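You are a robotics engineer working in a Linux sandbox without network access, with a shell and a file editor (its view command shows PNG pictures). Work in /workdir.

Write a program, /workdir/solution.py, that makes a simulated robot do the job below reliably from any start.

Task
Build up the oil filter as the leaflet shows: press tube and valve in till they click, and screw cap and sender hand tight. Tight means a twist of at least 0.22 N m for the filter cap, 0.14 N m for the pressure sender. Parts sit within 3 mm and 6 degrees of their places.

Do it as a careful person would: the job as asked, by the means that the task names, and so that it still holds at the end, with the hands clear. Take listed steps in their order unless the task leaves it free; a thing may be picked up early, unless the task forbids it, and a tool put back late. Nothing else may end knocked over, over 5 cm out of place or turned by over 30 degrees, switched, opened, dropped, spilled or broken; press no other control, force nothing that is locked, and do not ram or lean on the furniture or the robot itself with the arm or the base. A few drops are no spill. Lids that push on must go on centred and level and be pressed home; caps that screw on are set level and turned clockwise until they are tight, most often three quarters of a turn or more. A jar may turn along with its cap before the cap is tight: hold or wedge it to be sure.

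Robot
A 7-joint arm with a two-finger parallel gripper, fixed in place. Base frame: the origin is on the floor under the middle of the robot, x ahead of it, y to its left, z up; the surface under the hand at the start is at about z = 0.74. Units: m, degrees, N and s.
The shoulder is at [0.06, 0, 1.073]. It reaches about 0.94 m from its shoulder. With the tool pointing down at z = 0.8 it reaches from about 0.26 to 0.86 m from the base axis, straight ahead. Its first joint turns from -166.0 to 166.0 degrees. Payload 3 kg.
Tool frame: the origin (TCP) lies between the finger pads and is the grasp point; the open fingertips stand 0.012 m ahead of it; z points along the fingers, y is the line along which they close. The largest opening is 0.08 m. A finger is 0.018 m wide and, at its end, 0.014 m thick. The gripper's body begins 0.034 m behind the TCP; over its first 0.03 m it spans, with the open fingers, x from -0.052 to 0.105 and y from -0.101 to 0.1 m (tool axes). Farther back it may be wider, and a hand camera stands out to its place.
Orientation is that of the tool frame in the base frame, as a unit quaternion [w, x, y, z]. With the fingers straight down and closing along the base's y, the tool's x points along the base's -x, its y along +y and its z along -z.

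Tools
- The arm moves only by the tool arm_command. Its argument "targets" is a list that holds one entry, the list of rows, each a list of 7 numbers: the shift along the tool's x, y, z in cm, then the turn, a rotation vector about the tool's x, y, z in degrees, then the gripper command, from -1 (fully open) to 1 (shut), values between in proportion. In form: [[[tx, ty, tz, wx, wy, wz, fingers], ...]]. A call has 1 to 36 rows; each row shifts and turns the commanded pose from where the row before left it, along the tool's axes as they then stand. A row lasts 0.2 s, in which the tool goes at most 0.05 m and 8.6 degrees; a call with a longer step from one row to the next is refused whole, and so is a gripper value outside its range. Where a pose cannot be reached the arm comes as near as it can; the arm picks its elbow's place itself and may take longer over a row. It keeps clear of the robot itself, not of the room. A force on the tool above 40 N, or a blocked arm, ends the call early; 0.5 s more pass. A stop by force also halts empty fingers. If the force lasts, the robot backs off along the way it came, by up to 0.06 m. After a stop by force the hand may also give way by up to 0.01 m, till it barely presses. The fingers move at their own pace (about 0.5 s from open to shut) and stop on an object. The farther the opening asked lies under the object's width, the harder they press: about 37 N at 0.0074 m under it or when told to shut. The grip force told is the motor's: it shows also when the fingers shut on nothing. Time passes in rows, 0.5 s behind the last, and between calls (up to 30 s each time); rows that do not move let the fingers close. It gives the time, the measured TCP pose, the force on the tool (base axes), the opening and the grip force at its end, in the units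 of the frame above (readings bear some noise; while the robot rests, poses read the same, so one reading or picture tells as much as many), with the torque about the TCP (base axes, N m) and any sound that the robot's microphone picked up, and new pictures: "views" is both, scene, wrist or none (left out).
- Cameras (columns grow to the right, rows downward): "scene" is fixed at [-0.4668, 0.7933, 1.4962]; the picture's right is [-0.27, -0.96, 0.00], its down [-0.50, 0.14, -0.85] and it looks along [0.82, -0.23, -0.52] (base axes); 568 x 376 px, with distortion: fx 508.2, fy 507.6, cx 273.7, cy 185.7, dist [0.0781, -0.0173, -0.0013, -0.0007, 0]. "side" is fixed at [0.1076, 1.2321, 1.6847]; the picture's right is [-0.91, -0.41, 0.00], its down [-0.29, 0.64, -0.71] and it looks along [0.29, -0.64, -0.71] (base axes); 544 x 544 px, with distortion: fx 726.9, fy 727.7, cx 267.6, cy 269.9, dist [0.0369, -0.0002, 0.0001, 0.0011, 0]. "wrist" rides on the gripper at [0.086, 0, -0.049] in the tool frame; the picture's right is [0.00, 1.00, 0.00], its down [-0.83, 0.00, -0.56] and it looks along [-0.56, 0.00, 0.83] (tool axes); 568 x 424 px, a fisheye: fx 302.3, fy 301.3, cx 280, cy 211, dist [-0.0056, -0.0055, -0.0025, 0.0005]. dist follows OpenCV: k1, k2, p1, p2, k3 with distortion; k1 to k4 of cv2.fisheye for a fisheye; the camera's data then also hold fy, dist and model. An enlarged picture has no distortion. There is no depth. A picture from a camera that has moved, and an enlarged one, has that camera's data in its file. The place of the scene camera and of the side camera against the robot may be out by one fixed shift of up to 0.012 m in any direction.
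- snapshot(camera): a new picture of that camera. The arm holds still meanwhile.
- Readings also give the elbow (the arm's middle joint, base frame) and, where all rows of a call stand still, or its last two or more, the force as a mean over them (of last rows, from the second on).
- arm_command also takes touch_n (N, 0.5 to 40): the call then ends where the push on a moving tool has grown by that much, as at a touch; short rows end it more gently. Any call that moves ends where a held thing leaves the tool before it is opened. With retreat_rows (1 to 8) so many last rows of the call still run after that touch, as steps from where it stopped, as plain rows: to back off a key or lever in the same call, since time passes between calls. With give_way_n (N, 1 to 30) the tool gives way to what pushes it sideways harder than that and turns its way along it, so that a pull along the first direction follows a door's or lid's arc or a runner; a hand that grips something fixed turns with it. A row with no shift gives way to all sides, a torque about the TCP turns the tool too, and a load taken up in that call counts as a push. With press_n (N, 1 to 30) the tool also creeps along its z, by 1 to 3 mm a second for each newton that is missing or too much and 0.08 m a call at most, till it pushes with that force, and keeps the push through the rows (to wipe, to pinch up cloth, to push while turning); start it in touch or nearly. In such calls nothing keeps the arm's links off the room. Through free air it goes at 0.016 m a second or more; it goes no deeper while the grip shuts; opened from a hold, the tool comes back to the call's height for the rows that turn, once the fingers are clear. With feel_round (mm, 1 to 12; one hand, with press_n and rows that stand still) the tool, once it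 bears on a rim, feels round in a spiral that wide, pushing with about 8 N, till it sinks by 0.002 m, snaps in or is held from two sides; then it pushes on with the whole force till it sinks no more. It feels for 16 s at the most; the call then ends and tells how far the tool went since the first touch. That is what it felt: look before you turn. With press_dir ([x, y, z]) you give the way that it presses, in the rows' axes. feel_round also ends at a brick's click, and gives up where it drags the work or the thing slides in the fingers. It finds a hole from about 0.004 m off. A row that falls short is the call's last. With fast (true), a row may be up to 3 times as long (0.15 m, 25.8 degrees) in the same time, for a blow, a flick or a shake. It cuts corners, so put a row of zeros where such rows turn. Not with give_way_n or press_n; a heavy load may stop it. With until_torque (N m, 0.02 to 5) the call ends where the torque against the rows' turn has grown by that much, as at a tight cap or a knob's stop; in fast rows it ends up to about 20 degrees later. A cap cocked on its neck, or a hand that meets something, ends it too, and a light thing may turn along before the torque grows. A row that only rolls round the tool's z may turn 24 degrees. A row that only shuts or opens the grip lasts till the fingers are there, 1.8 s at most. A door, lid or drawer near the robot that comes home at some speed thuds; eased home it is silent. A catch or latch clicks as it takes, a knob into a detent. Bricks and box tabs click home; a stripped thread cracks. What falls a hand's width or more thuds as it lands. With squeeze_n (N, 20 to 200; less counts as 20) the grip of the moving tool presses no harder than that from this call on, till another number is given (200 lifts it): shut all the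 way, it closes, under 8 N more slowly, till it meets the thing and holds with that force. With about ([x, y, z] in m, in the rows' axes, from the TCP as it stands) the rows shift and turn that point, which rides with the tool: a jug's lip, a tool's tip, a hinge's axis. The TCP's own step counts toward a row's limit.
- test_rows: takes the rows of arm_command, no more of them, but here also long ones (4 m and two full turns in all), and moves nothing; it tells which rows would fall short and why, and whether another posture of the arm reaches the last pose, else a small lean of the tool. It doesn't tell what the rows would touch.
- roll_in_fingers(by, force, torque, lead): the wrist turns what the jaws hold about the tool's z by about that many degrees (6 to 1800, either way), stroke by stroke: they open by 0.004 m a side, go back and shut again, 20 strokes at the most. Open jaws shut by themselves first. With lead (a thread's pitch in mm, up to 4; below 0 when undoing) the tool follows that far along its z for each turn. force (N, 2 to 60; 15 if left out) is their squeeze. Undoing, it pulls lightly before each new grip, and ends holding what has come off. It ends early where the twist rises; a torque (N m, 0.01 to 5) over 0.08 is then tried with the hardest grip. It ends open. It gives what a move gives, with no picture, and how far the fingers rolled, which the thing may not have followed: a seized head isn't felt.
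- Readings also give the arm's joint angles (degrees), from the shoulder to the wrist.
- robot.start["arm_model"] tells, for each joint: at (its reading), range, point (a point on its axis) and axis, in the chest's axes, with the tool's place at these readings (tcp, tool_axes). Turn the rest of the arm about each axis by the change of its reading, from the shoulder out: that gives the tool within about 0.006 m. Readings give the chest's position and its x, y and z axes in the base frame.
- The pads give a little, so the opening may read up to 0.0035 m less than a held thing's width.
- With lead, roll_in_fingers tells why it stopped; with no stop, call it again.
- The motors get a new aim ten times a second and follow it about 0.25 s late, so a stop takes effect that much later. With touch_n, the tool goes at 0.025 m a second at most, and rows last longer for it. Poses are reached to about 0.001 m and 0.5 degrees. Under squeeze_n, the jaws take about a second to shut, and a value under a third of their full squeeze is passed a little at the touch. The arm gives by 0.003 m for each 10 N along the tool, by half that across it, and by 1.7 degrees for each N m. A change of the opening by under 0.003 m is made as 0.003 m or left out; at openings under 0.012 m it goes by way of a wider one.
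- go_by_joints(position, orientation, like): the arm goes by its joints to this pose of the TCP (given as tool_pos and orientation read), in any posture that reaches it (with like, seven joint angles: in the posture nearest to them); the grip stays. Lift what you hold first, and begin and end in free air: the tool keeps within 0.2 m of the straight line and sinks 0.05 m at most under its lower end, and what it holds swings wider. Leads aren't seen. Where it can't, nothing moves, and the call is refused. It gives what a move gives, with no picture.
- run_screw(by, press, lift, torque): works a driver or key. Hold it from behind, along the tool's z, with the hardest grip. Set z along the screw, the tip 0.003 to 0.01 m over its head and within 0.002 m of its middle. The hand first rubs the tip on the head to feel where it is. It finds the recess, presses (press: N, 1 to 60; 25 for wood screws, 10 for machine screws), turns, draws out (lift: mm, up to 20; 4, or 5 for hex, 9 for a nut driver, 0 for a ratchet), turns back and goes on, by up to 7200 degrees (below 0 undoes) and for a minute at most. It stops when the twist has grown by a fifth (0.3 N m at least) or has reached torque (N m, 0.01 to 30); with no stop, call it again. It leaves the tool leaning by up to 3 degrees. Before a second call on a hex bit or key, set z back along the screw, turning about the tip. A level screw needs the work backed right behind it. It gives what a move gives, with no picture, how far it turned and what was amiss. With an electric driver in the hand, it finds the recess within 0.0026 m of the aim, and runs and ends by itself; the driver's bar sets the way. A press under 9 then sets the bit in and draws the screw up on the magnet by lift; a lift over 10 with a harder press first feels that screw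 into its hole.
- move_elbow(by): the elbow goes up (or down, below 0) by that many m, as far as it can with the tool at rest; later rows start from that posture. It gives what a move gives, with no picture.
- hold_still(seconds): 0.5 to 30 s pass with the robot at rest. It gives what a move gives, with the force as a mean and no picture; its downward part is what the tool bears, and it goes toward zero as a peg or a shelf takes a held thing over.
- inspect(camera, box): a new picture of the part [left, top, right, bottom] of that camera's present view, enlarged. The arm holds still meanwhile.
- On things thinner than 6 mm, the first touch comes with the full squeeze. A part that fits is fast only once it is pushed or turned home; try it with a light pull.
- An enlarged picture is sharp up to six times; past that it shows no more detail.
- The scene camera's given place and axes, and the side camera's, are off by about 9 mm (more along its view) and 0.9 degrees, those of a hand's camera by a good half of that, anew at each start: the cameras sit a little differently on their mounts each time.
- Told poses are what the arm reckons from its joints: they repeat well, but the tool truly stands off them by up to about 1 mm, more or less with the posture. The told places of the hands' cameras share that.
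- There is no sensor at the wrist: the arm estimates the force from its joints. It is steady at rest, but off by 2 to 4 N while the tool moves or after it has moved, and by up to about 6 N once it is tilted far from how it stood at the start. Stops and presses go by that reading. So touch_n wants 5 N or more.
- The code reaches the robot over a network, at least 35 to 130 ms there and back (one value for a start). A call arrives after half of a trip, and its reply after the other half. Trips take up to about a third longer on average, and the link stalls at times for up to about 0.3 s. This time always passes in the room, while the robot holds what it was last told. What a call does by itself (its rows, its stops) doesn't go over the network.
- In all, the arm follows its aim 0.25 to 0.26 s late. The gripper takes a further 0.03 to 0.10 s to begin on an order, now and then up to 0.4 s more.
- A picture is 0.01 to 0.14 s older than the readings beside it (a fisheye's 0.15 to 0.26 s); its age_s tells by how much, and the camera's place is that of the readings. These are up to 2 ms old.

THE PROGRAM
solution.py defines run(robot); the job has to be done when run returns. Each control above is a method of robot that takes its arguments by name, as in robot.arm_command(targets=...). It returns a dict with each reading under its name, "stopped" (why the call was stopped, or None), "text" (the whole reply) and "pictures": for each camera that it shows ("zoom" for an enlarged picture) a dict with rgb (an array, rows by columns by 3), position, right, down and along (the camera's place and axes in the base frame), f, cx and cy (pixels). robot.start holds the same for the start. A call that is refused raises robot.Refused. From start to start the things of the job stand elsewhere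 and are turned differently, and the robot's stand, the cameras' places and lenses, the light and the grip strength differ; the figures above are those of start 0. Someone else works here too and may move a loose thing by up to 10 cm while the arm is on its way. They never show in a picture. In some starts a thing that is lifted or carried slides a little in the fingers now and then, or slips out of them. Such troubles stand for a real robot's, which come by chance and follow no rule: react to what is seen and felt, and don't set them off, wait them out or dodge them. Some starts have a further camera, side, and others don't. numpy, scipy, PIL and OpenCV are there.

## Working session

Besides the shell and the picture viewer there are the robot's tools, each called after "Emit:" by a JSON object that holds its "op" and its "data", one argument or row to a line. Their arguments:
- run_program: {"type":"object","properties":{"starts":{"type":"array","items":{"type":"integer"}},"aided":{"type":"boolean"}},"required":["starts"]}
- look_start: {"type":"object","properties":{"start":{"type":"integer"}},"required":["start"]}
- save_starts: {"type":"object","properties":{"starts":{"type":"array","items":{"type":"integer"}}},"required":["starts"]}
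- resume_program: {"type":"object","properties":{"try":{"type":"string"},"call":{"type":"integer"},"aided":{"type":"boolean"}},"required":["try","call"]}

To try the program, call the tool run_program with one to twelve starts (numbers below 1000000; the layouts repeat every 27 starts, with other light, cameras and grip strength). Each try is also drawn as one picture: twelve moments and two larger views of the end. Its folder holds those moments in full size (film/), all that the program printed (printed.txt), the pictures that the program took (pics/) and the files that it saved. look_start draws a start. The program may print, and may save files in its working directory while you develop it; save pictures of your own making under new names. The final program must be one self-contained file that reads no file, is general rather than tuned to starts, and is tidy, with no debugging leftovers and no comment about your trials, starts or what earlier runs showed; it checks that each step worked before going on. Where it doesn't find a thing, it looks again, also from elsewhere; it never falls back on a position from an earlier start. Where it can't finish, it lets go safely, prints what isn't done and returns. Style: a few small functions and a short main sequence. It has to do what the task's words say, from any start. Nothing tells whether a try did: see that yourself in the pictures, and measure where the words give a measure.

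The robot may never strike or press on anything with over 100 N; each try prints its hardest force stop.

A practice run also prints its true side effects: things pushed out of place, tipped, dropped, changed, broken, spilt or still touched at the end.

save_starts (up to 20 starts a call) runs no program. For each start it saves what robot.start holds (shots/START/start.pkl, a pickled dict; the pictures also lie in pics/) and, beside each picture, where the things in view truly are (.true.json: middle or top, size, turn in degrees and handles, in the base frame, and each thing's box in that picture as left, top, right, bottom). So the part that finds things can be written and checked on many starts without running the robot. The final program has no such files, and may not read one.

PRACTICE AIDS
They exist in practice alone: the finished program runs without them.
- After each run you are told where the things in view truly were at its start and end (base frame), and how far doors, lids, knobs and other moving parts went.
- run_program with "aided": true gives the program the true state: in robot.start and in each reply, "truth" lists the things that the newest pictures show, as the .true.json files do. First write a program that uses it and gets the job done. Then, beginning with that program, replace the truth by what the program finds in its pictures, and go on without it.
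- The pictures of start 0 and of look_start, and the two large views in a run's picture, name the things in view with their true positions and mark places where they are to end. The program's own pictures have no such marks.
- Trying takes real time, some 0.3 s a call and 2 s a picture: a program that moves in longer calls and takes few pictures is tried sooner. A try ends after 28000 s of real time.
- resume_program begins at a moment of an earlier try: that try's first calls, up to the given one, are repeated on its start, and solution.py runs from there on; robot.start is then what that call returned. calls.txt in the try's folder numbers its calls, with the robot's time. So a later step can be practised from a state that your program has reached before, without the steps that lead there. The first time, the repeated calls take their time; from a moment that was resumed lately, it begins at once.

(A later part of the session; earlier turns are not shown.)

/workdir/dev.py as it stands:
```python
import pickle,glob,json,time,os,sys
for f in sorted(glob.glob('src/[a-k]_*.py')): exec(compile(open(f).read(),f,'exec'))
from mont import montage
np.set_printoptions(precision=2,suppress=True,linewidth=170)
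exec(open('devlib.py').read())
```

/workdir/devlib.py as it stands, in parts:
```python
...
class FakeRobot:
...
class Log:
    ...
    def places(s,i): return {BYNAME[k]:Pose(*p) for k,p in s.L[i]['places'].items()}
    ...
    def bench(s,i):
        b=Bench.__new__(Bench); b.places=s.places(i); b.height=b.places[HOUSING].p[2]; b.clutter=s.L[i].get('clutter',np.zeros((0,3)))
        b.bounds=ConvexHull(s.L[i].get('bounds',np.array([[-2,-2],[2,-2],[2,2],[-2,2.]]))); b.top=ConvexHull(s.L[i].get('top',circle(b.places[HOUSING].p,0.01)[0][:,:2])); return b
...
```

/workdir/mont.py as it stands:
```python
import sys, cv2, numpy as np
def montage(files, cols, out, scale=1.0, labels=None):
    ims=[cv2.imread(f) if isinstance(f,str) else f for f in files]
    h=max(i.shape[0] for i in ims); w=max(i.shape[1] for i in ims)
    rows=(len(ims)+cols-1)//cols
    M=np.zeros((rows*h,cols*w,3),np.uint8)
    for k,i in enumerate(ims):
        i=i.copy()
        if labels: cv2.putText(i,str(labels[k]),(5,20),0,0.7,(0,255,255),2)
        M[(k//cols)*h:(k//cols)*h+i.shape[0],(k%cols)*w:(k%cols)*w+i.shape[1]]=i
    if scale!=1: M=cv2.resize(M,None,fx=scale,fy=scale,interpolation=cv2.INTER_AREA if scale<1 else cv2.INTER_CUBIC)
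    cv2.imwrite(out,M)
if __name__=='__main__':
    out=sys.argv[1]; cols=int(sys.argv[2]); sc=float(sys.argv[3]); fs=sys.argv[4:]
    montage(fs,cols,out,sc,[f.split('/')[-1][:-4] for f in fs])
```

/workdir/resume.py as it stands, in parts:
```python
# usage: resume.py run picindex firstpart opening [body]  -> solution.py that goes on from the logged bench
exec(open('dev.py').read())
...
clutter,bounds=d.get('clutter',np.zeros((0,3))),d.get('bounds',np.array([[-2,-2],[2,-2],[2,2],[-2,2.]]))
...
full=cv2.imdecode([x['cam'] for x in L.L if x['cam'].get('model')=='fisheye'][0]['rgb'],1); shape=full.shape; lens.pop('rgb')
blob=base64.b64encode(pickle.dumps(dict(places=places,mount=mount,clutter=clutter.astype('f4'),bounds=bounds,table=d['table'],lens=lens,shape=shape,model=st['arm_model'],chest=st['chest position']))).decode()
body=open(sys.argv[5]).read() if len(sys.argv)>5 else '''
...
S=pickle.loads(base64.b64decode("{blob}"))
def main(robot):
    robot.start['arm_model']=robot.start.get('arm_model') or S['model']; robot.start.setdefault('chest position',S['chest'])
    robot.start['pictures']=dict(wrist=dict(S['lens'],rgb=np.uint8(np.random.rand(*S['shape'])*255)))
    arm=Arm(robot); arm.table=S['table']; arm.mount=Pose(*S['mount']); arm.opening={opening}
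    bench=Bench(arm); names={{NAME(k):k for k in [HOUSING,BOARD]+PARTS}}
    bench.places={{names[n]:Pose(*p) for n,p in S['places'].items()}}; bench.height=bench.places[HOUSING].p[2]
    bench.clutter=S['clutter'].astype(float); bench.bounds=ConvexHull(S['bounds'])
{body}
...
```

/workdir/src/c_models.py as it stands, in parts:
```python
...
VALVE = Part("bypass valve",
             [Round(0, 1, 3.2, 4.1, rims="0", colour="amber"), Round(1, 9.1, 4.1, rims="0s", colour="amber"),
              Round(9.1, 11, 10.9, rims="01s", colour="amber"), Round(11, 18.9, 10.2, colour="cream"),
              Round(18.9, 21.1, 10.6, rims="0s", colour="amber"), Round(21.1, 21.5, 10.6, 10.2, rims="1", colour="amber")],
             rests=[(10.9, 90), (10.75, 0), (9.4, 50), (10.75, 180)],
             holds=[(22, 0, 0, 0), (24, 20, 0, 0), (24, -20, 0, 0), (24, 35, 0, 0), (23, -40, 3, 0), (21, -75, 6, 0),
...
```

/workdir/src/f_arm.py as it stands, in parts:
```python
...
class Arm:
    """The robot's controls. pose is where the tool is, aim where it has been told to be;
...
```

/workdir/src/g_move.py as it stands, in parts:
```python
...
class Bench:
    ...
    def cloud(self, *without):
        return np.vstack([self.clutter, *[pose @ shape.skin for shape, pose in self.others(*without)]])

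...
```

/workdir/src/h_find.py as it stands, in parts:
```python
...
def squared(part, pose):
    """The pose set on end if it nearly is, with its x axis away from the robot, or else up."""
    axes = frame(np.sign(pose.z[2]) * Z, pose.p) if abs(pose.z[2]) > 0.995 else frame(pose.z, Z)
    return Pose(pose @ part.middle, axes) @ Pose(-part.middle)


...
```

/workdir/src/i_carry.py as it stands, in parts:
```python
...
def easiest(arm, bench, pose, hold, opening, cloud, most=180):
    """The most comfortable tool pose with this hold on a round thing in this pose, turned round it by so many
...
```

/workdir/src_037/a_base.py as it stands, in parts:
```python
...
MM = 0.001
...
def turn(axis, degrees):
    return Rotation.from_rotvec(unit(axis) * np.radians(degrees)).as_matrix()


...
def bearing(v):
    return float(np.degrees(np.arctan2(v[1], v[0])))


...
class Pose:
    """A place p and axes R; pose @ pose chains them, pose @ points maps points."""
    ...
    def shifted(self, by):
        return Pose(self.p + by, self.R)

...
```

```bash
cd /workdir && cat src/i_carry.py src/j_job.py
```

```text
# ---------------------------------------------------------------- taking and carrying the parts

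def easiest(arm, bench, pose, hold, opening, cloud, most=180):
    """The most comfortable tool pose with this hold on a round thing in this pose, turned round it by so many
    degrees at the most: its comfort, and the pose."""
    best = (0.0, None)
    for spin in sorted(range(-most, most + 1, 10), key=abs):
        tool, cost = pose @ Pose(R=turn(Z, spin)) @ hold, abs(spin) / 1000
        if tool.z[2] < 0.1 and best[0] < 1 - cost:
            best = max(best, (comfort(arm, bench, tool, opening, cloud) * (1 - cost), tool), key=first)
    return best


def plan(arm, bench, part, holds, target):
    """The best way to take the part and have it at the target: its comfort, the hold, and the tool's poses
    here and there."""
    best, pose, cloud = (0.0, None, None, None), squared(part, bench.places[part]), bench.cloud(part)
    for hold, liking in zip(holds, np.linspace(1, 0.8, len(holds))):
        if best[0] < 0.9 * liking:
            ease, take = easiest(arm, bench, pose, hold, hold.opening, cloud)
            if ease * liking > best[0]:
                ease_there, give = easiest(arm, bench, squared(part, target), hold, hold.width + 2 * MM, cloud)
                best = max(best, (min(ease, ease_there) * liking, hold, take, give), key=first)
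    return best


def pick(arm, bench, part, hold, take):
    """Takes the part in this hold, with the tool in this pose, and lifts it."""
    pose = bench.places[part]
    arm.grip(OPEN)
    travel(arm, bench, take.shifted(HOVER * Z))
    view = arm.look(pose @ part.middle, 0.025 + 0.8 * part.radius)
    seen, edges = fit(part, pose, Pose(pose.p), (3, 3, 0, 0, 0, 0), [view], bench.others(part), (1, 1, 0, 0, 0, 0))
    debug("hover", edges, (seen.p - pose.p) * 1000, err(part, seen))
    if edges < 0.45:
        raise Trouble("it is no longer where it was")
    take, bench.places[part] = take.shifted(seen.p - pose.p), seen
    arm.grip(hold.opening)
    descend(arm, take)
    if arm.pose.p[2] > take.p[2] + 3 * MM:
        raise Trouble("the hand met something")
    arm.grip(0, 20)
    debug("grip", arm.width, hold.width, (arm.pose.p - take.p) * 1000, arm.force)
    if abs(arm.width - hold.width) > 2.5 * MM + 0.08 * hold.width:
        raise Trouble("the fingers did not close on it")
    arm.load, arm.hold, arm.held = part, hold, arm.pose.inv @ seen
    arm.grip(0, part.squeeze)
    arm.shift(HOVER * Z, 0.015)
    check_load(arm)


def check_load(arm):
    if arm.width < arm.hold.width / 2:
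        arm.load = None
        raise Trouble("it slipped out of the fingers")


def see_load(arm, bench):
    """Measures how the part sits in the fingers: near where it was, or else slid or swung between the pads; the ring
    may also tip about its cord. Returns how far the housing then seems off its place."""
    part, pads, found = arm.load, arm.pose @ Pose(6 * MM * Z), []
    check_load(arm)
    view = arm.look(arm.pose @ arm.held @ (part.middle / 2), 0.035 + 0.8 * part.radius)
    across, tips = (0, (0, 20, -20)) if part is RING else (2, (0,))
    searches = [(2, 3, 0, 0)] + [(12, 10, swing, tip) for swing in (0, 20, -20, 40, -40) for tip in tips]
    for slide, sway, swing, tip in searches:
        guess = pads @ Pose(R=turn(Y, swing) @ turn(X, tip)) @ pads.inv @ arm.pose @ arm.held
        seen, edges = fit(part, guess, pads, (slide, across, slide, sway * (part is RING), sway, 0), [view], bench.others(part),
                          (0.4, 0.15, 0.4, 0.4, 0.4, 0.4))
        found.append((edges - 0.008 * slide - 0.002 * abs(swing), seen))
        if len(found) > 1 and max(map(first, found)) > 0.75:
            break
    merit, seen = max(found, key=first)
    housing = bench.places[HOUSING]
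    there, shown = align(HOUSING, housing, ANY_WAY[:2] / 10, [view], MM, [(part, seen), *bench.others(part, HOUSING)], 4)
    debug("load", merit, np.array([f[0] for f in found]), "tool mm", (arm.pose @ arm.held).step_to(seen)[:3] @ arm.pose.R * 1000, "deg", angle_between((arm.pose @ arm.held).z, seen.z), "housing", shown, (there.p - housing.p)[:2] * 1000, err(part, seen))
    if merit < 0.52:
        raise Trouble("it is not seen in the fingers")
    arm.held = arm.pose.inv @ seen
    return (there.p - housing.p) * (shown > 0.6)


def release(arm, opening):
    arm.ease_off()
    arm.load = None
    arm.grip(min(OPEN, opening))


def put_down(arm, bench, tool):
    """Sets the load down with the tool in about this pose."""
    part = arm.load
    travel(arm, bench, tool.shifted(HOVER * Z))
    check_load(arm)
    descend(arm, tool.shifted(-MM * Z))
    bench.places[part] = arm.pose @ arm.held
    release(arm, arm.hold.opening)
    arm.shift(HOVER * Z, 0.015)


# ---------------------------------------------------------------- freeing parts that are hemmed in

def hemmed_in(arm, bench, part, pose):
    """Whether the part will be hard to take in this pose, once those before it are in."""
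    earlier = PARTS[:PARTS.index(part)]
    cloud = np.vstack([bench.cloud(part, *earlier), *[bench.seat(other) @ other.skin for other in earlier]])
    return all(easiest(arm, bench, squared(part, pose), hold, hold.opening, cloud)[0] < 0.25 for hold in part.holds)


def open_spots(bench, part, middle, reach):
    """Places on the table round a point, the most open and handy first."""
    cloud, cells = bench.cloud(part)[::7], bench.ground(middle, reach, 0.02)
    room = np.linalg.norm(cells[:, None, :2] - cloud[cloud[:, 2] > bench.height + 0.004, :2], axis=2).min(1)
    room = np.minimum(room, depth_in(bench.top, cells)).clip(0, 0.13)
    return cells[np.argsort(0.2 * np.abs(np.linalg.norm(cells[:, :2], axis=1) - 0.58) - room)]


def carry_aside(arm, bench, part):
    """Sets the part down in the open, upright or on its side, if the hand can get at it; whether it could."""
    pose, cloud = squared(part, bench.places[part]), bench.cloud(part)
    holds = [hold for hold in part.holds + part.spare_holds if easiest(arm, bench, pose, hold, hold.opening, cloud)[0] > 0.15]
    debug("aside", part.name, len(holds))
    spots = open_spots(bench, part, bench.places[HOUSING].p, 0.26)[:30:10] if holds else []
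    for spot, yaw in product(spots, (180, 120, -120)):
        target = Pose(spot, turn(Z, bearing(spot) + yaw)) @ (Pose() if pose.z[2] > 0.9 else part.rests[0])
        ease, hold, take, give = plan(arm, bench, part, holds, target)
        debug("aside", part.name, spot, yaw, ease, hold and (hold.p * 1000, hold.z, hold.width))
        if ease > 0.1 and not hemmed_in(arm, bench, part, target):
            pick(arm, bench, part, hold, take)
            put_down(arm, bench, give)
            return True
    return False


def drag_aside(arm, bench, part):
    """Draws the part towards the open under the tips of the shut fingers, if they can get at it; whether they could."""
    pose, cloud = bench.places[part], bench.cloud(part)
    skin = pose @ part.skin
    top = skin[skin[:, 2] > skin[:, 2].max() - 1.5 * MM].mean(0)
    cloud = cloud[np.linalg.norm(cloud - top, axis=1) < 0.4]
    tall = cloud[(cloud[:, 2] > skin[:, 2].min() + 3 * MM) & (np.linalg.norm(cloud - top, axis=1) < 0.2)]
    for spot in open_spots(bench, part, top, 0.1)[:40]:
        steps = np.linspace(0, 1, 21)[:, None] * (spot - top) * [1, 1, 0]
        gaps = np.array([part.distance(pose.inv @ (tall - step)).min(initial=4 * MM) for step in steps])
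        if (gaps < np.maximum.accumulate(gaps) - MM).any():
            continue
        passed = np.vstack([cloud - step for step in steps[::4]])
        for tips in (fingertips(), fingertips(30, 8)):
            ease, tool = easiest(arm, bench, Pose(top, frame(Z, top)), tips, 0, passed)
            debug("drag", part.name, ease, steps[-1])
            if ease > 0.1:
                touch_with_fingertips(arm, bench, tool)
                arm.press(6, steps[-1])
                arm.shift(HOVER * Z, 0.015)
                return True
    return False


def make_room(arm, bench, found):
    """Moves aside a part that is hemmed in, or else one beside it; whether anything was moved."""
    movable, places = [part for part in found if part is not RING], bench.places
    stuck = [part for part in movable if hemmed_in(arm, bench, part, places[part])
             and measure(arm, bench, part, found[part]) and hemmed_in(arm, bench, part, places[part])]
    beside = [part for part in movable if part not in stuck
              and any(np.linalg.norm(places[part].p - places[other].p) < 0.04 + part.radius + other.radius for other in stuck)]
    return (any(carry_aside(arm, bench, part) for part in stuck)
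            or any(measure(arm, bench, part, found[part]) and carry_aside(arm, bench, part) for part in beside)
            or any(drag_aside(arm, bench, part) for part in stuck))


# ---------------------------------------------------------------- putting the parts in

def let_in(bench, part):
    """Where the part is let go."""
    return Pose(bench.seat(part).p * [1, 1, 0] + (bench.height + (part.mouth if part is RING else part.sits)) * Z)


def load_height(arm, bench):
    return (arm.pose @ arm.held).p[2] - bench.height


def tool_for(arm, goal):
    """The nearest pose of the tool that has the load upright at the goal."""
    return Pose(goal, (arm.aim @ arm.held).aimed(Z).R) @ arm.held.inv


def line_up(arm, bench, give):
    """Brings the load over its seat, and down to just above where it goes in."""
    part, seat = arm.load, bench.seat(arm.load)
    tops = [(pose @ shape.outline)[:, 2].max() for shape, pose in bench.others(part)
            if np.linalg.norm((pose.p - seat.p)[:2]) < 0.01]
    low = bench.height + part.mouth + 5 * MM
    clear = max(tops + [low]) + 0.02
    travel(arm, bench, give.shifted((clear - (give @ arm.held).p[2]) * Z))
    for height in (clear, low, low):
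        x, y, _ = seat.p + see_load(arm, bench)
        if comfort(arm, bench, tool_for(arm, let_in(bench, part).p), arm.width, bench.cloud(part), 0.04) < -0.2:
            raise Trouble("it has slid too far in the fingers")
        arm.line(tool_for(arm, (x, y, height)), 0.01, 3, touch_n=8)
        if arm.stopped and load_height(arm, bench) > part.mouth + 0.01:
            raise Trouble("it met something on its way")


def lower(arm, bench):
    """Lowers the load till it bears, and feels for the hole if it may be on the rim."""
    part, arm.clicked = arm.load, False
    arm.shift((part.seat[2] - 8 * MM - load_height(arm, bench)) * Z, 3 * MM, touch_n=7)
    debug("lowered", load_height(arm, bench) * 1000, arm.force, arm.clicked)
    if load_height(arm, bench) > part.sits:
        arm.press(8, feel_round=4)
        debug("felt", load_height(arm, bench) * 1000, arm.force, arm.stopped, arm.pose.p)
    check_load(arm)
    if load_height(arm, bench) > part.sits + 3 * MM * ("sank" in str(arm.stopped)):
        raise Trouble("it did not go in")


def press_till_click(arm):
    """Presses down harder and harder, but no further once the hand skids aside."""
    start = arm.pose.p
    for force in (12, 18, 24, 30, None):
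        if arm.clicked or np.linalg.norm((arm.pose.p - start)[:2]) > 2.5 * MM:
            break
        if force:
            arm.press(force)
        else:
            arm.shift(-0.02 * Z, 3 * MM)
        debug(" press", force, arm.force, arm.pose.p * 1000, arm.clicked)


def drop_ring(arm, bench):
    """Lets the ring go just over the element, where the fingers end, and sees that it falls."""
    arm.shift((RING.mouth - load_height(arm, bench)) * Z, 3 * MM)
    pose = arm.pose @ arm.held
    release(arm, 8 * MM)
    for _ in range(8):
        clings = likeness(RING, pose, lattice([-0.003] * 3, [0.004] * 3, 0.003).reshape(-1, 3), [arm.look(pose.p, 0.07)], 300).max()
        debug("clings", clings)
        if clings < 0.3:
            return
        arm.follow([arm.aim.shifted(0.006 * Z), arm.aim] * 4)


def set_in(arm, bench, part):
    """Takes the part to its seat, presses it home if it is one that clicks, and lets go; whether it is fast."""
    ease, hold, take, give = plan(arm, bench, part, part.holds, let_in(bench, part))
    debug("plan", ease, take and (round(bearing(-take.R[:, 0])), round(angle_between(take.z, -Z)), round(bearing(-give.R[:, 0])), round(angle_between(give.z, -Z))))
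    if not ease:
        raise NoWay("the hand cannot get at it")
    pick(arm, bench, part, hold, take)
    line_up(arm, bench, give)
    if part is RING:
        drop_ring(arm, bench)
    else:
        lower(arm, bench)
        if part in CLICKING:
            press_till_click(arm)
        release(arm, hold.opening + 0.012)
        debug("released", arm.force, (arm.pose.p - arm.aim.p) * 1000)
    bench.places[part] = bench.seat(part)
    arm.shift(HOVER * Z, 0.012)
    return arm.clicked if part in CLICKING else part not in THREADS


def touch_down(arm, bench, part, spot, ways, most=180):
    """Sets the shut fingers on a spot of the part, in the easiest of these ways."""
    ease, tool = max((easiest(arm, bench, spot, way, 0, bench.cloud(part), most) for way in ways), key=first)
    debug("touch", ease)
    if not ease:
        raise NoWay("the hand cannot get at it")
    touch_with_fingertips(arm, bench, tool)


def push_home(arm, bench, part):
    """Presses a part onto its seat with the tips of the shut fingers."""
    top = bench.places[part] @ (2 * part.middle)
    arm.clicked = False
    touch_down(arm, bench, part, Pose(top, frame(Z, top)), [fingertips()])
    press_till_click(arm) if part in CLICKING else arm.press(10)
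    arm.shift(HOVER * Z, 0.012)
    return True


def wipe_down(arm, bench, ring):
    """Wipes the ring's high side off the top of the element or of the housing's neck, and down beside it."""
    pose = bench.places[ring]
    on_element = (pose @ ring.outline)[:, 2].max() > bench.height + 0.072
    edge, height = (20.5 * MM, 0.102) if on_element else (25 * MM, 0.059)
    way = Pose(-edge * X) @ fingertips(12, -9)
    spot = Pose(bench.places[HOUSING].p + height * Z, frame(Z, pose.z))
    touch_down(arm, bench, ring, spot, [way, way @ Pose(R=turn(Z, 180))], 20)
    debug("wipe", arm.pose.p * 1000, arm.force)
    arm.press(5, 4.5 * MM * heading(bearing(arm.pose.p - bench.seat(ring).p)))
    debug("wipe", arm.pose.p * 1000, arm.force)
    arm.press(6)
    debug("wipe", arm.pose.p * 1000, arm.force)
    arm.shift(HOVER * Z, 0.012)
    return True


# ---------------------------------------------------------------- screwing

class Thread:
    """How a part is screwed: the hold and the opening round it, the pitch (m), and the twist to end with (N m)."""

    def __init__(self, hold, opening, pitch, twist):
        self.hold, self.opening, self.pitch, self.twist = hold, opening, pitch, twist


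CLICKING = (TUBE, VALVE)
THREADS = {CAP: Thread(Pose(0.067 * Z, hand_axes(0)), OPEN, 3 * MM, 0.55),
           SENDER: Thread(Pose(0.027 * Z, hand_axes(0, -40)), 0.04, 1.6 * MM, 0.45)}


def stroke_yaws(arm, bench, part):
    """The longest run of yaws, clockwise, through which the hand can turn the part."""
    thread, cloud, runs = THREADS[part], bench.cloud(part), [[]]
    yaws = range(360, 0, -8)
    free = [comfort(arm, bench, bench.seat(part) @ Pose(R=turn(Z, yaw)) @ thread.hold, thread.opening, cloud, 0.02) > 0.5
            for yaw in yaws]
    for yaw, fine in zip([*yaws] * 2, free * 2):
        runs = runs[:-1] + [runs[-1] + [yaw]] if fine else runs + [[]]
    run = max(runs, key=len)[:35]
    debug("stroke", run[:1], len(run), bearing(bench.places[HOUSING].R[:, 0]))
    if len(run) < 8:
        raise NoWay("there is no room to turn it")
    return run


def tighten(arm, thread, idle):
    """Turns on by small steps; whether the twist grew enough, or the stalled hexagon began to prise the fingers open."""
    narrowest = arm.width
    for _ in range(28):
        arm.line(Pose(arm.aim.p, turn(Z, -2) @ arm.aim.R), spin=1.01, rest=2)
        narrowest = min(narrowest, arm.width)
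        debug("   creep", arm.torque[2] - idle, arm.width, arm.force)
        if arm.torque[2] - idle > thread.twist or arm.width > narrowest + 1.5 * MM:
            return True
    return False


def screw(arm, bench, part):
    """Turns the part down stroke by stroke; whether it came tight."""
    thread, seat, yaws = THREADS[part], bench.seat(part), stroke_yaws(arm, bench, part)
    height, sink = bench.places[part].p[2] - seat.p[2], thread.pitch * 8 / 360

    def tools(heights):
        return [seat @ Pose(max(z, 0) * Z, turn(Z, yaw)) @ thread.hold for yaw, z in zip(yaws, heights)]

    arm.grip(thread.opening)
    travel(arm, bench, tools([height + HOVER])[0])
    arm.line(tools([height])[0], 0.01, touch_n=8)
    if arm.stopped:
        raise Trouble("the hand met something")
    stiff = tight = False
    for _ in range(int((height + 1.5 * thread.pitch) / sink / (len(yaws) - 1)) + 4):
        idle = arm.torque[2]
        arm.grip(0)
        if arm.width < thread.opening / 2:
            raise Trouble("the fingers did not close on it")
        if stiff:
            tight, stiff = tighten(arm, thread, idle), False
        else:
            arm.follow(tools(height - sink * np.arange(len(yaws))), until_torque=0.35)
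            stiff = bool(arm.stopped)
        turned = int((yaws[0] - bearing(-arm.aim.R[:, 0]) + 12) % 360 - 12) // 8
        height -= sink * turned
        debug(" stroke", turned * 8, height * 1000, arm.width, arm.force, arm.torque[2], (arm.stopped or "")[:50])
        closed = arm.torque[2]
        arm.grip(thread.opening)
        if tight:
            debug(" twist", closed - arm.torque[2])
        tight = tight and closed - arm.torque[2] > 0.6 * thread.twist
        if tight:
            break
        arm.follow(tools([height] * (max(turned, 0) + 1))[::-1])
    arm.shift(HOVER * Z, 0.012)
    return tight


# ---------------------------------------------------------------- the job

ATTEMPTS = 10


def find(arm, bench, part):
    """Finds the part, and moves aside what is hemmed in. If it is not seen, it is sought from more places."""
    loose, wider = PARTS[PARTS.index(part):], False
    for moves_left in range(7, -1, -1):
        arm.grip(OPEN)
        found = survey(bench, loose, overview(arm, bench, wider), 0.6 if wider else 0.4)
        if measure(arm, bench, part, found.get(part, [])):
            if not (moves_left and make_room(arm, bench, found)):
                return
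        elif wider:
            break
        else:
            wider = True
    raise NotSeen("the " + part.name)


def let_go(arm, bench):
    """Puts back what the hand carries, and lifts the hand clear."""
    if arm.load and arm.width > arm.hold.width / 2:
        with suppress(Trouble):
            arm.shift(HOVER * Z, 0.012)
            return put_down(arm, bench, bench.places[arm.load] @ arm.held.inv)
    release(arm, arm.width + 0.012)
    arm.shift(HOVER * Z, 0.012)


def next_step(part, stand):
    """What is to be done with a part that stands like this on its seat."""
    if stand and part is RING:
        return wipe_down
    if not stand or stand.aside > 5 * MM:
        return set_in
    return screw if part in THREADS else push_home


def install(arm, bench, part):
    """Gets the part onto its seat and fast, looking at it after each attempt; whether that worked."""
    stand = None
    for _ in range(ATTEMPTS):
        debug("=====", part.name, next_step(part, stand).__name__, stand and np.array(stand) * 1000, "t", time.time() - T0)
        try:
            if not stand:
                find(arm, bench, part)
            fast = next_step(part, stand)(arm, bench, part)
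        except Trouble as trouble:
            print(f"{part.name}: {trouble}")
            debug("TROUBLE", trouble, arm.stopped)
            let_go(arm, bench)
            fast = False
        with suppress(Trouble):
            stand = see_on_seat(arm, bench, part)
            if fast and stand and max(stand) < 3 * MM:
                debug("done", np.array(stand) * 1000)
                return True
    return False


def main(robot):
    arm = Arm(robot)
    bench, left = Bench(arm), list(PARTS)
    try:
        find_housing(arm, bench)
        while left and install(arm, bench, left[0]):
            left.pop(0)
    except Trouble as trouble:
        print(trouble)
    print("not done: " + ", ".join(part.name for part in left) if left else "the filter is built up")
```

```bash
cd /workdir && cat exp_run.sh mk.sh && python - <<'E'
s=open('resume.py').read()
s=s.replace("clutter=clutter.astype('f4'),bounds=bounds,","clutter=clutter.astype('f4'),bounds=bounds,top=d.get('top',bounds),")
s=s.replace("bench.bounds=ConvexHull(S['bounds'])","bench.bounds=ConvexHull(S['bounds']); bench.top=ConvexHull(S['top'])")
open('resume.py','w').write(s)
E
python resume.py 043_start60 76 2 0.08; ls -la solution.py; ls; ls tries 2>/dev/null | tail -5
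```

```text
# usage: exp_run.sh file  -> solution.py whose main is replaced by the file's
cat src/[a-z]_*.py dbg.py $1 > solution.py
cat src/[a-z]_*.py dbg.py > solution.py
-rw-r--r-- 1 agent agent 216429 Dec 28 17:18 solution.py
bench_load.py
bl1.py
bl2.py
bl3.py
cal0.pkl
dbg.py
debug.txt
dev.py
devlib.py
dl.sh
e1.py
errs.py
exp_common.py
exp_fmt.py
exp_run.sh
g1.py
g2.py
g3.py
g3b.py
g4.py
k1.py
k2.py
k3.py
k4.py
lib0.py
mk.sh
mont.py
p1.py
p10.py
p11.py
p12.py
p13.py
p14.py
p15.py
p16.py
p17.py
p2.py
p3.py
p4.py
p5.py
p6.py
p7.py
p8.py
p9.py
pics
prof
q1.py
q2.py
q3.py
q4.py
q5.py
q6.py
resume.py
runs
sanity.py
shots
solution.py
src
src_037
src_old
start0
summ.py
t1.py
v
y1.py
y2.py
y3.py
y4.py
y5.py
y6.py
y7.py
z1.py
z2.py
z3.py
z4.py
z5.py
z6.py
z7.py
z8.py
z9.py
```

Emit:
{"op": "resume_program", "data": {
  "try": "043_start60",
  "call": 252,
  "aided": true
}}

```text
start 60: the program ran to its end; ended at 7491 s after 1895 calls; force stops 10, the hardest at 40 N; side effects: none; picture: runs/044_start60/film.png
truly, at the start (base frame, m): filter element middle [0.28, 0.53, 0.771], turned 56.0 degrees; sealing ring middle [0.569, 0.373, 0.766], turned -41.0 degrees; centre tube middle [0.616, 0.463, 0.783], turned -41.0 degrees; bypass valve middle [0.461, 0.581, 0.757], turned 163.0 degrees; filter cap middle [0.383, 0.75, 0.773], turned -109.0 degrees; pressure sender middle [0.429, 0.534, 0.757], turned -145.0 degrees
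truly, at the end (base frame, m): 
bypass valve: the hand cannot get at it
bypass valve: the hand cannot get at it
bypass valve: the hand cannot get at it
bypass valve: the hand cannot get at it
bypass valve: the hand cannot get at it
bypass valve: the hand cannot get at it
bypass valve: the hand cannot get at it
bypass valve: the hand cannot get at it
bypass valve: the hand cannot get at it
bypass valve: the hand cannot get at it
failed bypass valve
```

```bash
cd /workdir && ls runs | tail -3 && ls runs/044_start60 && wc -l runs/044_start60/debug.txt && head -70 runs/044_start60/debug.txt | cut -c1-220
```

```text
043_start79
043_start87
044_start60
calls.txt
debug.txt
film
film.png
log.pkl
pics
printed.txt
solution.py
1372 runs/044_start60/debug.txt
===== bypass valve set_in None t 1035.495
  [pic 0 overview]  [pic 1 overview]  [pic 2 overview]  [pic 3 overview]survey filter cap (1.51, 90, array([383., 749., 771.])) (1.33, 90, array([391., 772., 771.]))
survey sealing ring (1.84, 0, array([574., 372., 756.])) (1.79, 0, array([570., 372., 764.]))
survey pressure sender (1.5, 96, array([368., 377., 749.])) (1.01, 97, array([381., 385., 749.]))
survey bypass valve (1.39, 0, array([223., 588., 749.])) (1.13, 90, array([225., 584., 749.]))
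board [0.89, 0.68, 0.6, 0.54, 0.5, 0.45] 48.805
  [pic 4 close_views]  [pic 5 close_views]measure bypass valve (1.7, 180) (1.66, 179) (1.47, 4) [220.54 587.93 748.94] ERR [-1.5 -0.1 -2.1] tilt 180.0/180
  [pic 6 close_views]  [pic 7 close_views]measure bypass valve (1.62, 180) (1.59, 179) (1.37, 33) [221.06 588.61 748.94] ERR [-0.9  0.6 -2.1] tilt 180.0/180
aside bypass valve 11
aside bypass valve [0.17 0.56 0.74] 180 0.0 None
aside bypass valve [0.17 0.56 0.74] 120 0.0 None
aside bypass valve [0.17 0.56 0.74] -120 0.0 None
aside bypass valve [0.25 0.5  0.74] 180 0.0 None
aside bypass valve [0.25 0.5  0.74] 120 0.0 None
aside bypass valve [0.25 0.5  0.74] -120 0.0 None
aside bypass valve [0.23 0.48 0.74] 180 0.0 None
aside bypass valve [0.23 0.48 0.74] 120 0.0 None
aside bypass valve [0.23 0.48 0.74] -120 0.0 None
drag bypass valve 1.0 [-0.04 -0.04 -0.  ]
  [pic 8 overview]  [pic 9 overview]  [pic 10 overview]  [pic 11 overview]survey filter cap (1.5, 90, array([382., 750., 771.])) (1.34, 91, array([390., 772., 771.]))
survey sealing ring (1.82, 0, array([569., 373., 764.])) (1.79, 0, array([573., 373., 756.]))
survey pressure sender (1.5, 96, array([366., 379., 749.])) (0.97, 96, array([381., 385., 749.]))
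survey bypass valve (1.48, 0, array([232., 536., 749.])) (1.18, 90, array([233., 535., 749.]))
board [0.91, 0.67, 0.62, 0.56, 0.53, 0.47] 48.691
  [pic 12 close_views]  [pic 13 close_views]measure bypass valve (1.64, 180) (1.57, 179) (1.36, 9) [230.23 536.3  748.94] ERR [-0.8  0.3 -2.1] tilt 180.0/180
  [pic 14 close_views]  [pic 15 close_views]measure bypass valve (1.8, 180) (1.72, 179) (1.4, 8) [229.6  536.42 748.94] ERR [-1.4  0.4 -2.1] tilt 180.0/180
aside bypass valve 11
aside bypass valve [0.17 0.56 0.74] 180 0.0 None
aside bypass valve [0.17 0.56 0.74] 120 0.0 None
aside bypass valve [0.17 0.56 0.74] -120 0.0 None
aside bypass valve [0.25 0.5  0.74] 180 0.0 None
aside bypass valve [0.25 0.5  0.74] 120 0.0 None
aside bypass valve [0.25 0.5  0.74] -120 0.0 None
aside bypass valve [0.19 0.6  0.74] 180 0.0 None
aside bypass valve [0.19 0.6  0.74] 120 0.0 None
aside bypass valve [0.19 0.6  0.74] -120 0.0 None
drag bypass valve 1.0 [-0.06  0.02 -0.  ]
  STOP stopped in row 1: the force on the tool passed its limit at 40 N (the readings are from after the stop); the c t 865.2 [0.5 0.1 0.4]
  [pic 16 overview]  [pic 17 overview]  [pic 18 overview]  [pic 19 overview]survey filter cap (1.54, 90, array([383., 749., 771.])) (1.39, 90, array([390., 772., 771.]))
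survey sealing ring (1.79, 0, array([574., 373., 756.])) (1.76, 0, array([570., 373., 764.]))
survey pressure sender (1.5, 96, array([367., 378., 749.])) (0.96, 96, array([365., 392., 749.]))
survey bypass valve (1.49, 0, array([232., 536., 749.])) (1.16, 90, array([233., 535., 749.]))
board [0.91, 0.72, 0.59, 0.56, 0.49, 0.48] 48.425
  [pic 20 close_views]  [pic 21 close_views]measure bypass valve (1.6, 180) (1.55, 179) (1.41, 11) [230.1  535.84 748.94] ERR [-0.9 -0.2 -2.1] tilt 180.0/180
  [pic 22 close_views]  [pic 23 close_views]measure bypass valve (1.86, 180) (1.72, 180) (1.46, 8) [230.1  536.04 748.94] ERR [-0.9  0.  -2.1] tilt 180.0/180
aside bypass valve 11
aside bypass valve [0.17 0.56 0.74] 180 0.0 None
aside bypass valve [0.17 0.56 0.74] 120 0.0 None
aside bypass valve [0.17 0.56 0.74] -120 0.0 None
aside bypass valve [0.21 0.56 0.74] 180 0.0 None
aside bypass valve [0.21 0.56 0.74] 120 0.0 None
aside bypass valve [0.21 0.56 0.74] -120 0.0 None
aside bypass valve [0.23 0.48 0.74] 180 0.0 None
aside bypass valve [0.23 0.48 0.74] 120 0.0 None
aside bypass valve [0.23 0.48 0.74] -120 0.0 None
drag bypass valve 1.0 [-0.06  0.02 -0.  ]
  [pic 24 overview]  [pic 25 overview]  [pic 26 overview]  [pic 27 overview]survey filter cap (1.47, 90, array([382., 750., 771.])) (1.29, 90, array([389., 771., 771.]))
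survey sealing ring (1.72, 0, array([572., 374., 756.])) (1.68, 0, array([569., 373., 764.]))
survey pressure sender (1.38, 96, array([367., 378., 749.])) (1.03, 96, array([368., 388., 749.]))
survey bypass valve (1.16, 0, array([174., 555., 749.])) (1.09, 90, array([174., 553., 749.]))
board [0.91, 0.64, 0.6, 0.54, 0.54, 0.48] 48.354
  [pic 28 close_views]  [pic 29 close_views]measure bypass valve (1.74, 178) (1.67, 180) (1.54, 4) [172.24 553.88 750.64] ERR [-0.8 -1.1 -0.4] tilt 178.5/180
  [pic 30 close_views]  [pic 31 close_views]measure bypass valve (1.85, 180) (1.73, 180) (1.42, 8) [172.67 554.9  748.94] ERR [-0.3 -0.1 -2.1] tilt 180.0/180
aside bypass valve 11
aside bypass valve [0.17 0.56 0.74] 180 0.0 None
aside bypass valve [0.17 0.56 0.74] 120 0.0 None
aside bypass valve [0.17 0.56 0.74] -120 0.0 None
aside bypass valve [0.19 0.58 0.74] 180 0.0 None
aside bypass valve [0.19 0.58 0.74] 120 0.0 None
aside bypass valve [0.19 0.58 0.74] -120 0.0 None
```

View /workdir/runs/044_start60/film.png

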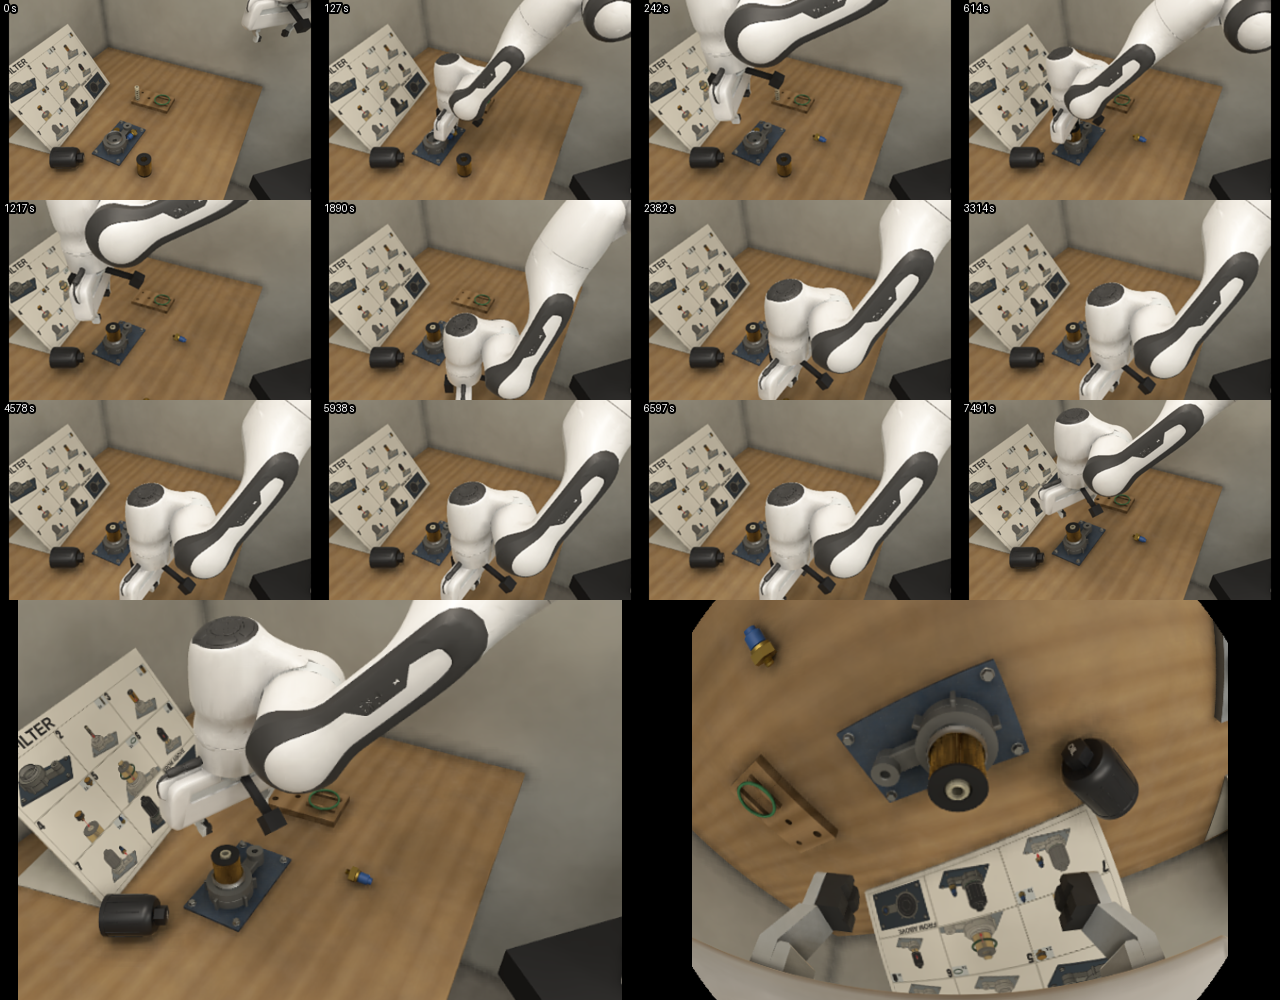

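```bash
cd /workdir && grep -n "STOP" runs/044_start60/debug.txt | cut -c1-200 | head -12; awk -F'[ :]' '1' runs/044_start60/calls.txt | sed -n '1,3p' | cut -c1-200; grep -n "865\.\|86[0-9]\.\|85[5-9]\." runs/044_start60/calls.txt | cut -c1-260 | head; cat dev.py devlib.py
```

```text
38:  STOP stopped in row 1: the force on the tool passed its limit at 40 N (the readings are from after the stop); the c t 865.2 [0.5 0.1 0.4]
447:  STOP stopped in row 6: the force on the tool passed its limit at 40 N (the readings are from after the stop); the c t 2879.6 [0.  0.2 0.4]
466:  STOP stopped in row 7: the force on the tool passed its limit at 40 N (the readings are from after the stop); the c t 2965.4 [-0.4 -0.1  1. ]
929:  STOP stopped in row 7: the force on the tool passed its limit at 40 N (the readings are from after the stop); the c t 5267.9 [1.  1.  0.8]
994:  STOP stopped in row 7: the force on the tool passed its limit at 40 N (the readings are from after the stop); the c t 5592.1 [0.7 1.5 1.5]
1031:  STOP stopped in row 7: the force on the tool passed its limit at 40 N (the readings are from after the stop); the c t 5763.6 [-0.5  0.8  0.3]
1269:  STOP stopped in row 6: the force on the tool passed its limit at 40 N (the readings are from after the stop); the c t 6963.1 [0.2 1.5 0. ]
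1342:  STOP stopped in row 7: the force on the tool passed its limit at 40 N (the readings are from after the stop); the c t 7340.3 [-1.2  0.   0.6]
1361:  STOP stopped in row 7: the force on the tool passed its limit at 40 N (the readings are from after the stop); the c t 7433.4 [-0.8  1.   0.8]
1362:  STOP stopped in row 1: the force on the tool passed its limit at 40 N (the readings are from after the stop); the c t 7434.0 [-1.1  1.8  1.1]
1 0.1 s snapshot
2 3.1 s go_by_joints
3 5.3 s go_by_joints
294:294 857.5 s arm_command
295:295 859.2 s go_by_joints
296:296 862.1 s arm_command
297:297 864.5 s arm_command
298:298 865.2 s arm_command
299:299 866.8 s arm_command
300:300 868.3 s arm_command
1137:1137 3855.2 s go_by_joints
1138:1138 3856.6 s go_by_joints
1139:1139 3856.7 s inspect
import pickle,glob,json,time,os,sys
for f in sorted(glob.glob('src/[a-k]_*.py')): exec(compile(open(f).read(),f,'exec'))
from mont import montage
np.set_printoptions(precision=2,suppress=True,linewidth=170)
exec(open('devlib.py').read())
def table_of(rgb):
    t=tones(rgb).reshape(-1,3); return np.median(t[t[:,1]+t[:,2]>0.35],axis=0)
def draw(view,items,scale=2,im=None,col=(0,0,255),others=()):
    if im is None: im=cv2.resize(view.rgb[...,::-1],None,fx=scale,fy=scale,interpolation=cv2.INTER_CUBIC)
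    for shape,pose in items:
        P,T=visible_edges(shape,pose,view,others)
        for u in view.pixels(pose@P):
            cv2.circle(im,tuple(int(round(c*8)) for c in (u+0.5)*scale-0.5),6,col,-1,cv2.LINE_AA,3)
    return im
def flip(im): return im[::-1,::-1].copy()
def startview(s):
    d=pickle.load(open(f'shots/{s}/start.pkl','rb')); p=d['pictures']['wrist']
    return View(p,d['tool_pos'],0.08,CAMERA,table_of(p['rgb']))
PAL=dict(wood=(90,130,170),white=(255,255,255),grey=(130,130,130),black=(20,20,20),navy=(130,50,0),blue=(255,150,0),green=(0,255,0),cream=(255,150,255),amber=(0,230,255),brown=(0,0,200),spring=(200,255,200))
def classes(v): return np.uint8(v.colours@np.array([PAL[k] for k in COLOURS]))
def truths(s):
    th={}
    for f in glob.glob(f'shots/{s%27}/pics/*.true.json'):
        for t in json.load(open(f))['things']: th[t['name']]=t
    return th
def backproject(view,uv,z):
    from scipy.optimize import least_squares
    c=view.camera; g=c.p+c.z*(z-c.p[2])/c.z[2]
    r=least_squares(lambda x:view.pixels(np.r_[x,z])-uv,g[:2]); return np.r_[r.x,z]
H0=Pose([0.44139,0.49112,0.73955],turn(Z,-44.44))
M0=CAMERA.nudged(np.array([-4.38,-3.92,1.86,-3.41,4.92,-7.43])*MM)
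def debug(*a): print(*[round(float(x),3) if isinstance(x,(float,np.floating)) else x for x in a])
def load(path):
    D=pickle.load(open(path+'/log.pkl','rb'))
    D['views']=[(d['tag'],View(d['cam'],d['p'],d['w'],Pose(*d['mount']),d['table'])) for d in D['views']]
    return D
class FakeRobot:
    def __init__(s,k): s.start=pickle.load(open(f'shots/{k%27}/start.pkl','rb')); s.start.setdefault('stopped',None); s.start.setdefault('text','')
def survey_of(s):
    run=glob.glob(f'runs/03[34]_start{s}')[-1]; D=load(run)
    if os.path.exists(run+'/cal.pkl'): H,M=[Pose(*a) for a in pickle.load(open(run+'/cal.pkl','rb'))]
    else: H=Pose(*D['housing']); v=D['views'][-1][1]; M=v.tool.inv@v.camera
    V=[v for t,v in D['views'] if t=='overview']
    for v in V: v.camera=v.tool@M
    return H,M,V

def oldlog(path):
    L=pickle.load(open(path+'/log.pkl','rb')); T=startview(0).table
    return [(d['tag'],View(d['cam'],d['p'],round(d['w'],3),M0,T)) for d in L]
FREE=np.diag([.005,.005,.003,.05,.05,.05])

BYNAME={p.name:p for p in PARTS}; BYNAME.update(housing=HOUSING,board=BOARD)
class Log:
    def __init__(s,run):
        s.path=glob.glob(f'runs/{run}')[0] if not os.path.exists(run) else run
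        s.L=pickle.load(open(s.path+'/log.pkl','rb'))['views']
    def view(s,i,mount=None):
        d=s.L[i]; cam=dict(d['cam']); cam['rgb']=cv2.imdecode(cam['rgb'],1)
        return View(cam,d['p'],d['w'],mount or Pose(*d['mount']),d['table'])
    def places(s,i): return {BYNAME[k]:Pose(*p) for k,p in s.L[i]['places'].items()}
    def held(s,i): return Pose(*s.L[i]['held'])
    def load(s,i): return BYNAME.get(s.L[i]['load'])
    def bench(s,i):
        b=Bench.__new__(Bench); b.places=s.places(i); b.height=b.places[HOUSING].p[2]; b.clutter=s.L[i].get('clutter',np.zeros((0,3)))
        b.bounds=ConvexHull(s.L[i].get('bounds',np.array([[-2,-2],[2,-2],[2,2],[-2,2.]]))); b.top=ConvexHull(s.L[i].get('top',circle(b.places[HOUSING].p,0.01)[0][:,:2])); return b
    def show(s,i,scale=1):
        v=s.view(i); items=[(k,p) for k,p in s.places(i).items() if k is not s.load(i)]
        if s.load(i): items.append((s.load(i),v.tool@s.held(i)))
        im=None
        for k,p in items: im=draw(v,[(k,p)],scale,im,others=[o for o in items if o[0] is not k])
        return flip(im if im is not None else draw(v,[],scale))
def err(*a): return ''
def why(arm,b,tool,op,cloud):
    q=arm.kin.posture(tool)
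    return f"palm {min(b.gap(PALM,tool.shifted(h*Z),cloud) for h in (0,.02,.04,.06))*1e3:.0f} fing {min(b.gap(fingers(op),tool.shifted(h*Z),cloud) for h in (0,.02,.04,.06))*1e3:.1f} "+('noIK' if q is None else f"m {arm.kin.margin(q):.0f} arm {b.arm_room(arm.kin.chain(q)[1],cloud)*1e3:.0f}")
```

```bash
cd /workdir && cat > u1.py <<'E'
exec(open('dev.py').read())
L=Log('044_start60'); i=8
b=L.bench(i); arm=Arm(FakeRobot(60)); part=VALVE
b.places[VALVE]=L.places(8)[VALVE]
pose=squared(part,b.places[part]); cloud=b.cloud(part)
print(pose.p,pose.z)
def laid(part, tilt):
    pose = Pose(R=turn(Y, tilt)) @ Pose(-part.middle)
    return pose.shifted(-(pose @ part.outline)[:, 2].min() * Z)
holds=[h for h in part.holds+part.spare_holds if easiest(arm,b,pose,h,h.opening,cloud)[0]>0.05]
for h in holds:
    out=[]
    for tilt in (90,100,110,115,120,125):
        spot=np.array([0.17,0.56,b.height])
        out.append(max(easiest(arm,b,squared(part,Pose(spot,turn(Z,bearing(spot)+yaw))@laid(part,tilt)),h,h.width+2*MM,cloud)[0] for yaw in (180,120,0,60)))
    print(h.p*1000,h.z,h.R[:,0],round(h.width*1000,1),round(easiest(arm,b,pose,h,h.opening,cloud)[0],2),np.array(out))
E
time python u1.py
```

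```text
[0.22 0.59 0.76] [ 0.  0. -1.]
[1.93 0.   6.13] [-0.38  0.    0.92] [0.92 0.   0.38] 21.8 0.28 [0.   0.   0.33 0.89 1.   1.  ]
[1.93 0.   6.13] [-0.38  0.    0.92] [-0.92  0.   -0.38] 21.8 0.28 [0. 0. 0. 0. 0. 0.]
[0.01 0.   5.75] [-0.  0.  1.] [1. 0. 0.] 21.8 1.0 [0. 0. 0. 0. 0. 0.]
[0.01 0.   5.75] [-0.  0.  1.] [-1.  0. -0.] 21.8 1.0 [0. 0. 0. 0. 0. 0.]
[0.02 0.   6.55] [-0.  0.  1.] [1. 0. 0.] 21.8 0.98 [0. 0. 0. 0. 0. 0.]
[0.02 0.   6.55] [-0.  0.  1.] [-1.  0. -0.] 21.8 0.98 [0. 0. 0. 0. 0. 0.]
[6.02 0.   4.74] [-0.71  0.    0.71] [-0.71  0.   -0.71] 21.8 0.57 [0.   0.   0.43 1.   1.   1.  ]
[3.27 0.   2.9 ] [-0.38  0.    0.92] [0.92 0.   0.38] 21.8 0.65 [0.   0.   0.52 1.   1.   1.  ]
[3.27 0.   2.9 ] [-0.38  0.    0.92] [-0.92  0.   -0.38] 21.8 1.0 [0. 0. 0. 0. 0. 0.]
[0.01 0.   2.25] [-0.  0.  1.] [1. 0. 0.] 21.8 1.0 [0. 0. 0. 0. 0. 0.]
[0.01 0.   2.25] [-0.  0.  1.] [-1.  0. -0.] 21.8 1.0 [0. 0. 0. 0. 0. 0.]
real	0m48.304s
user	0m47.570s
sys	0m0.389s
```

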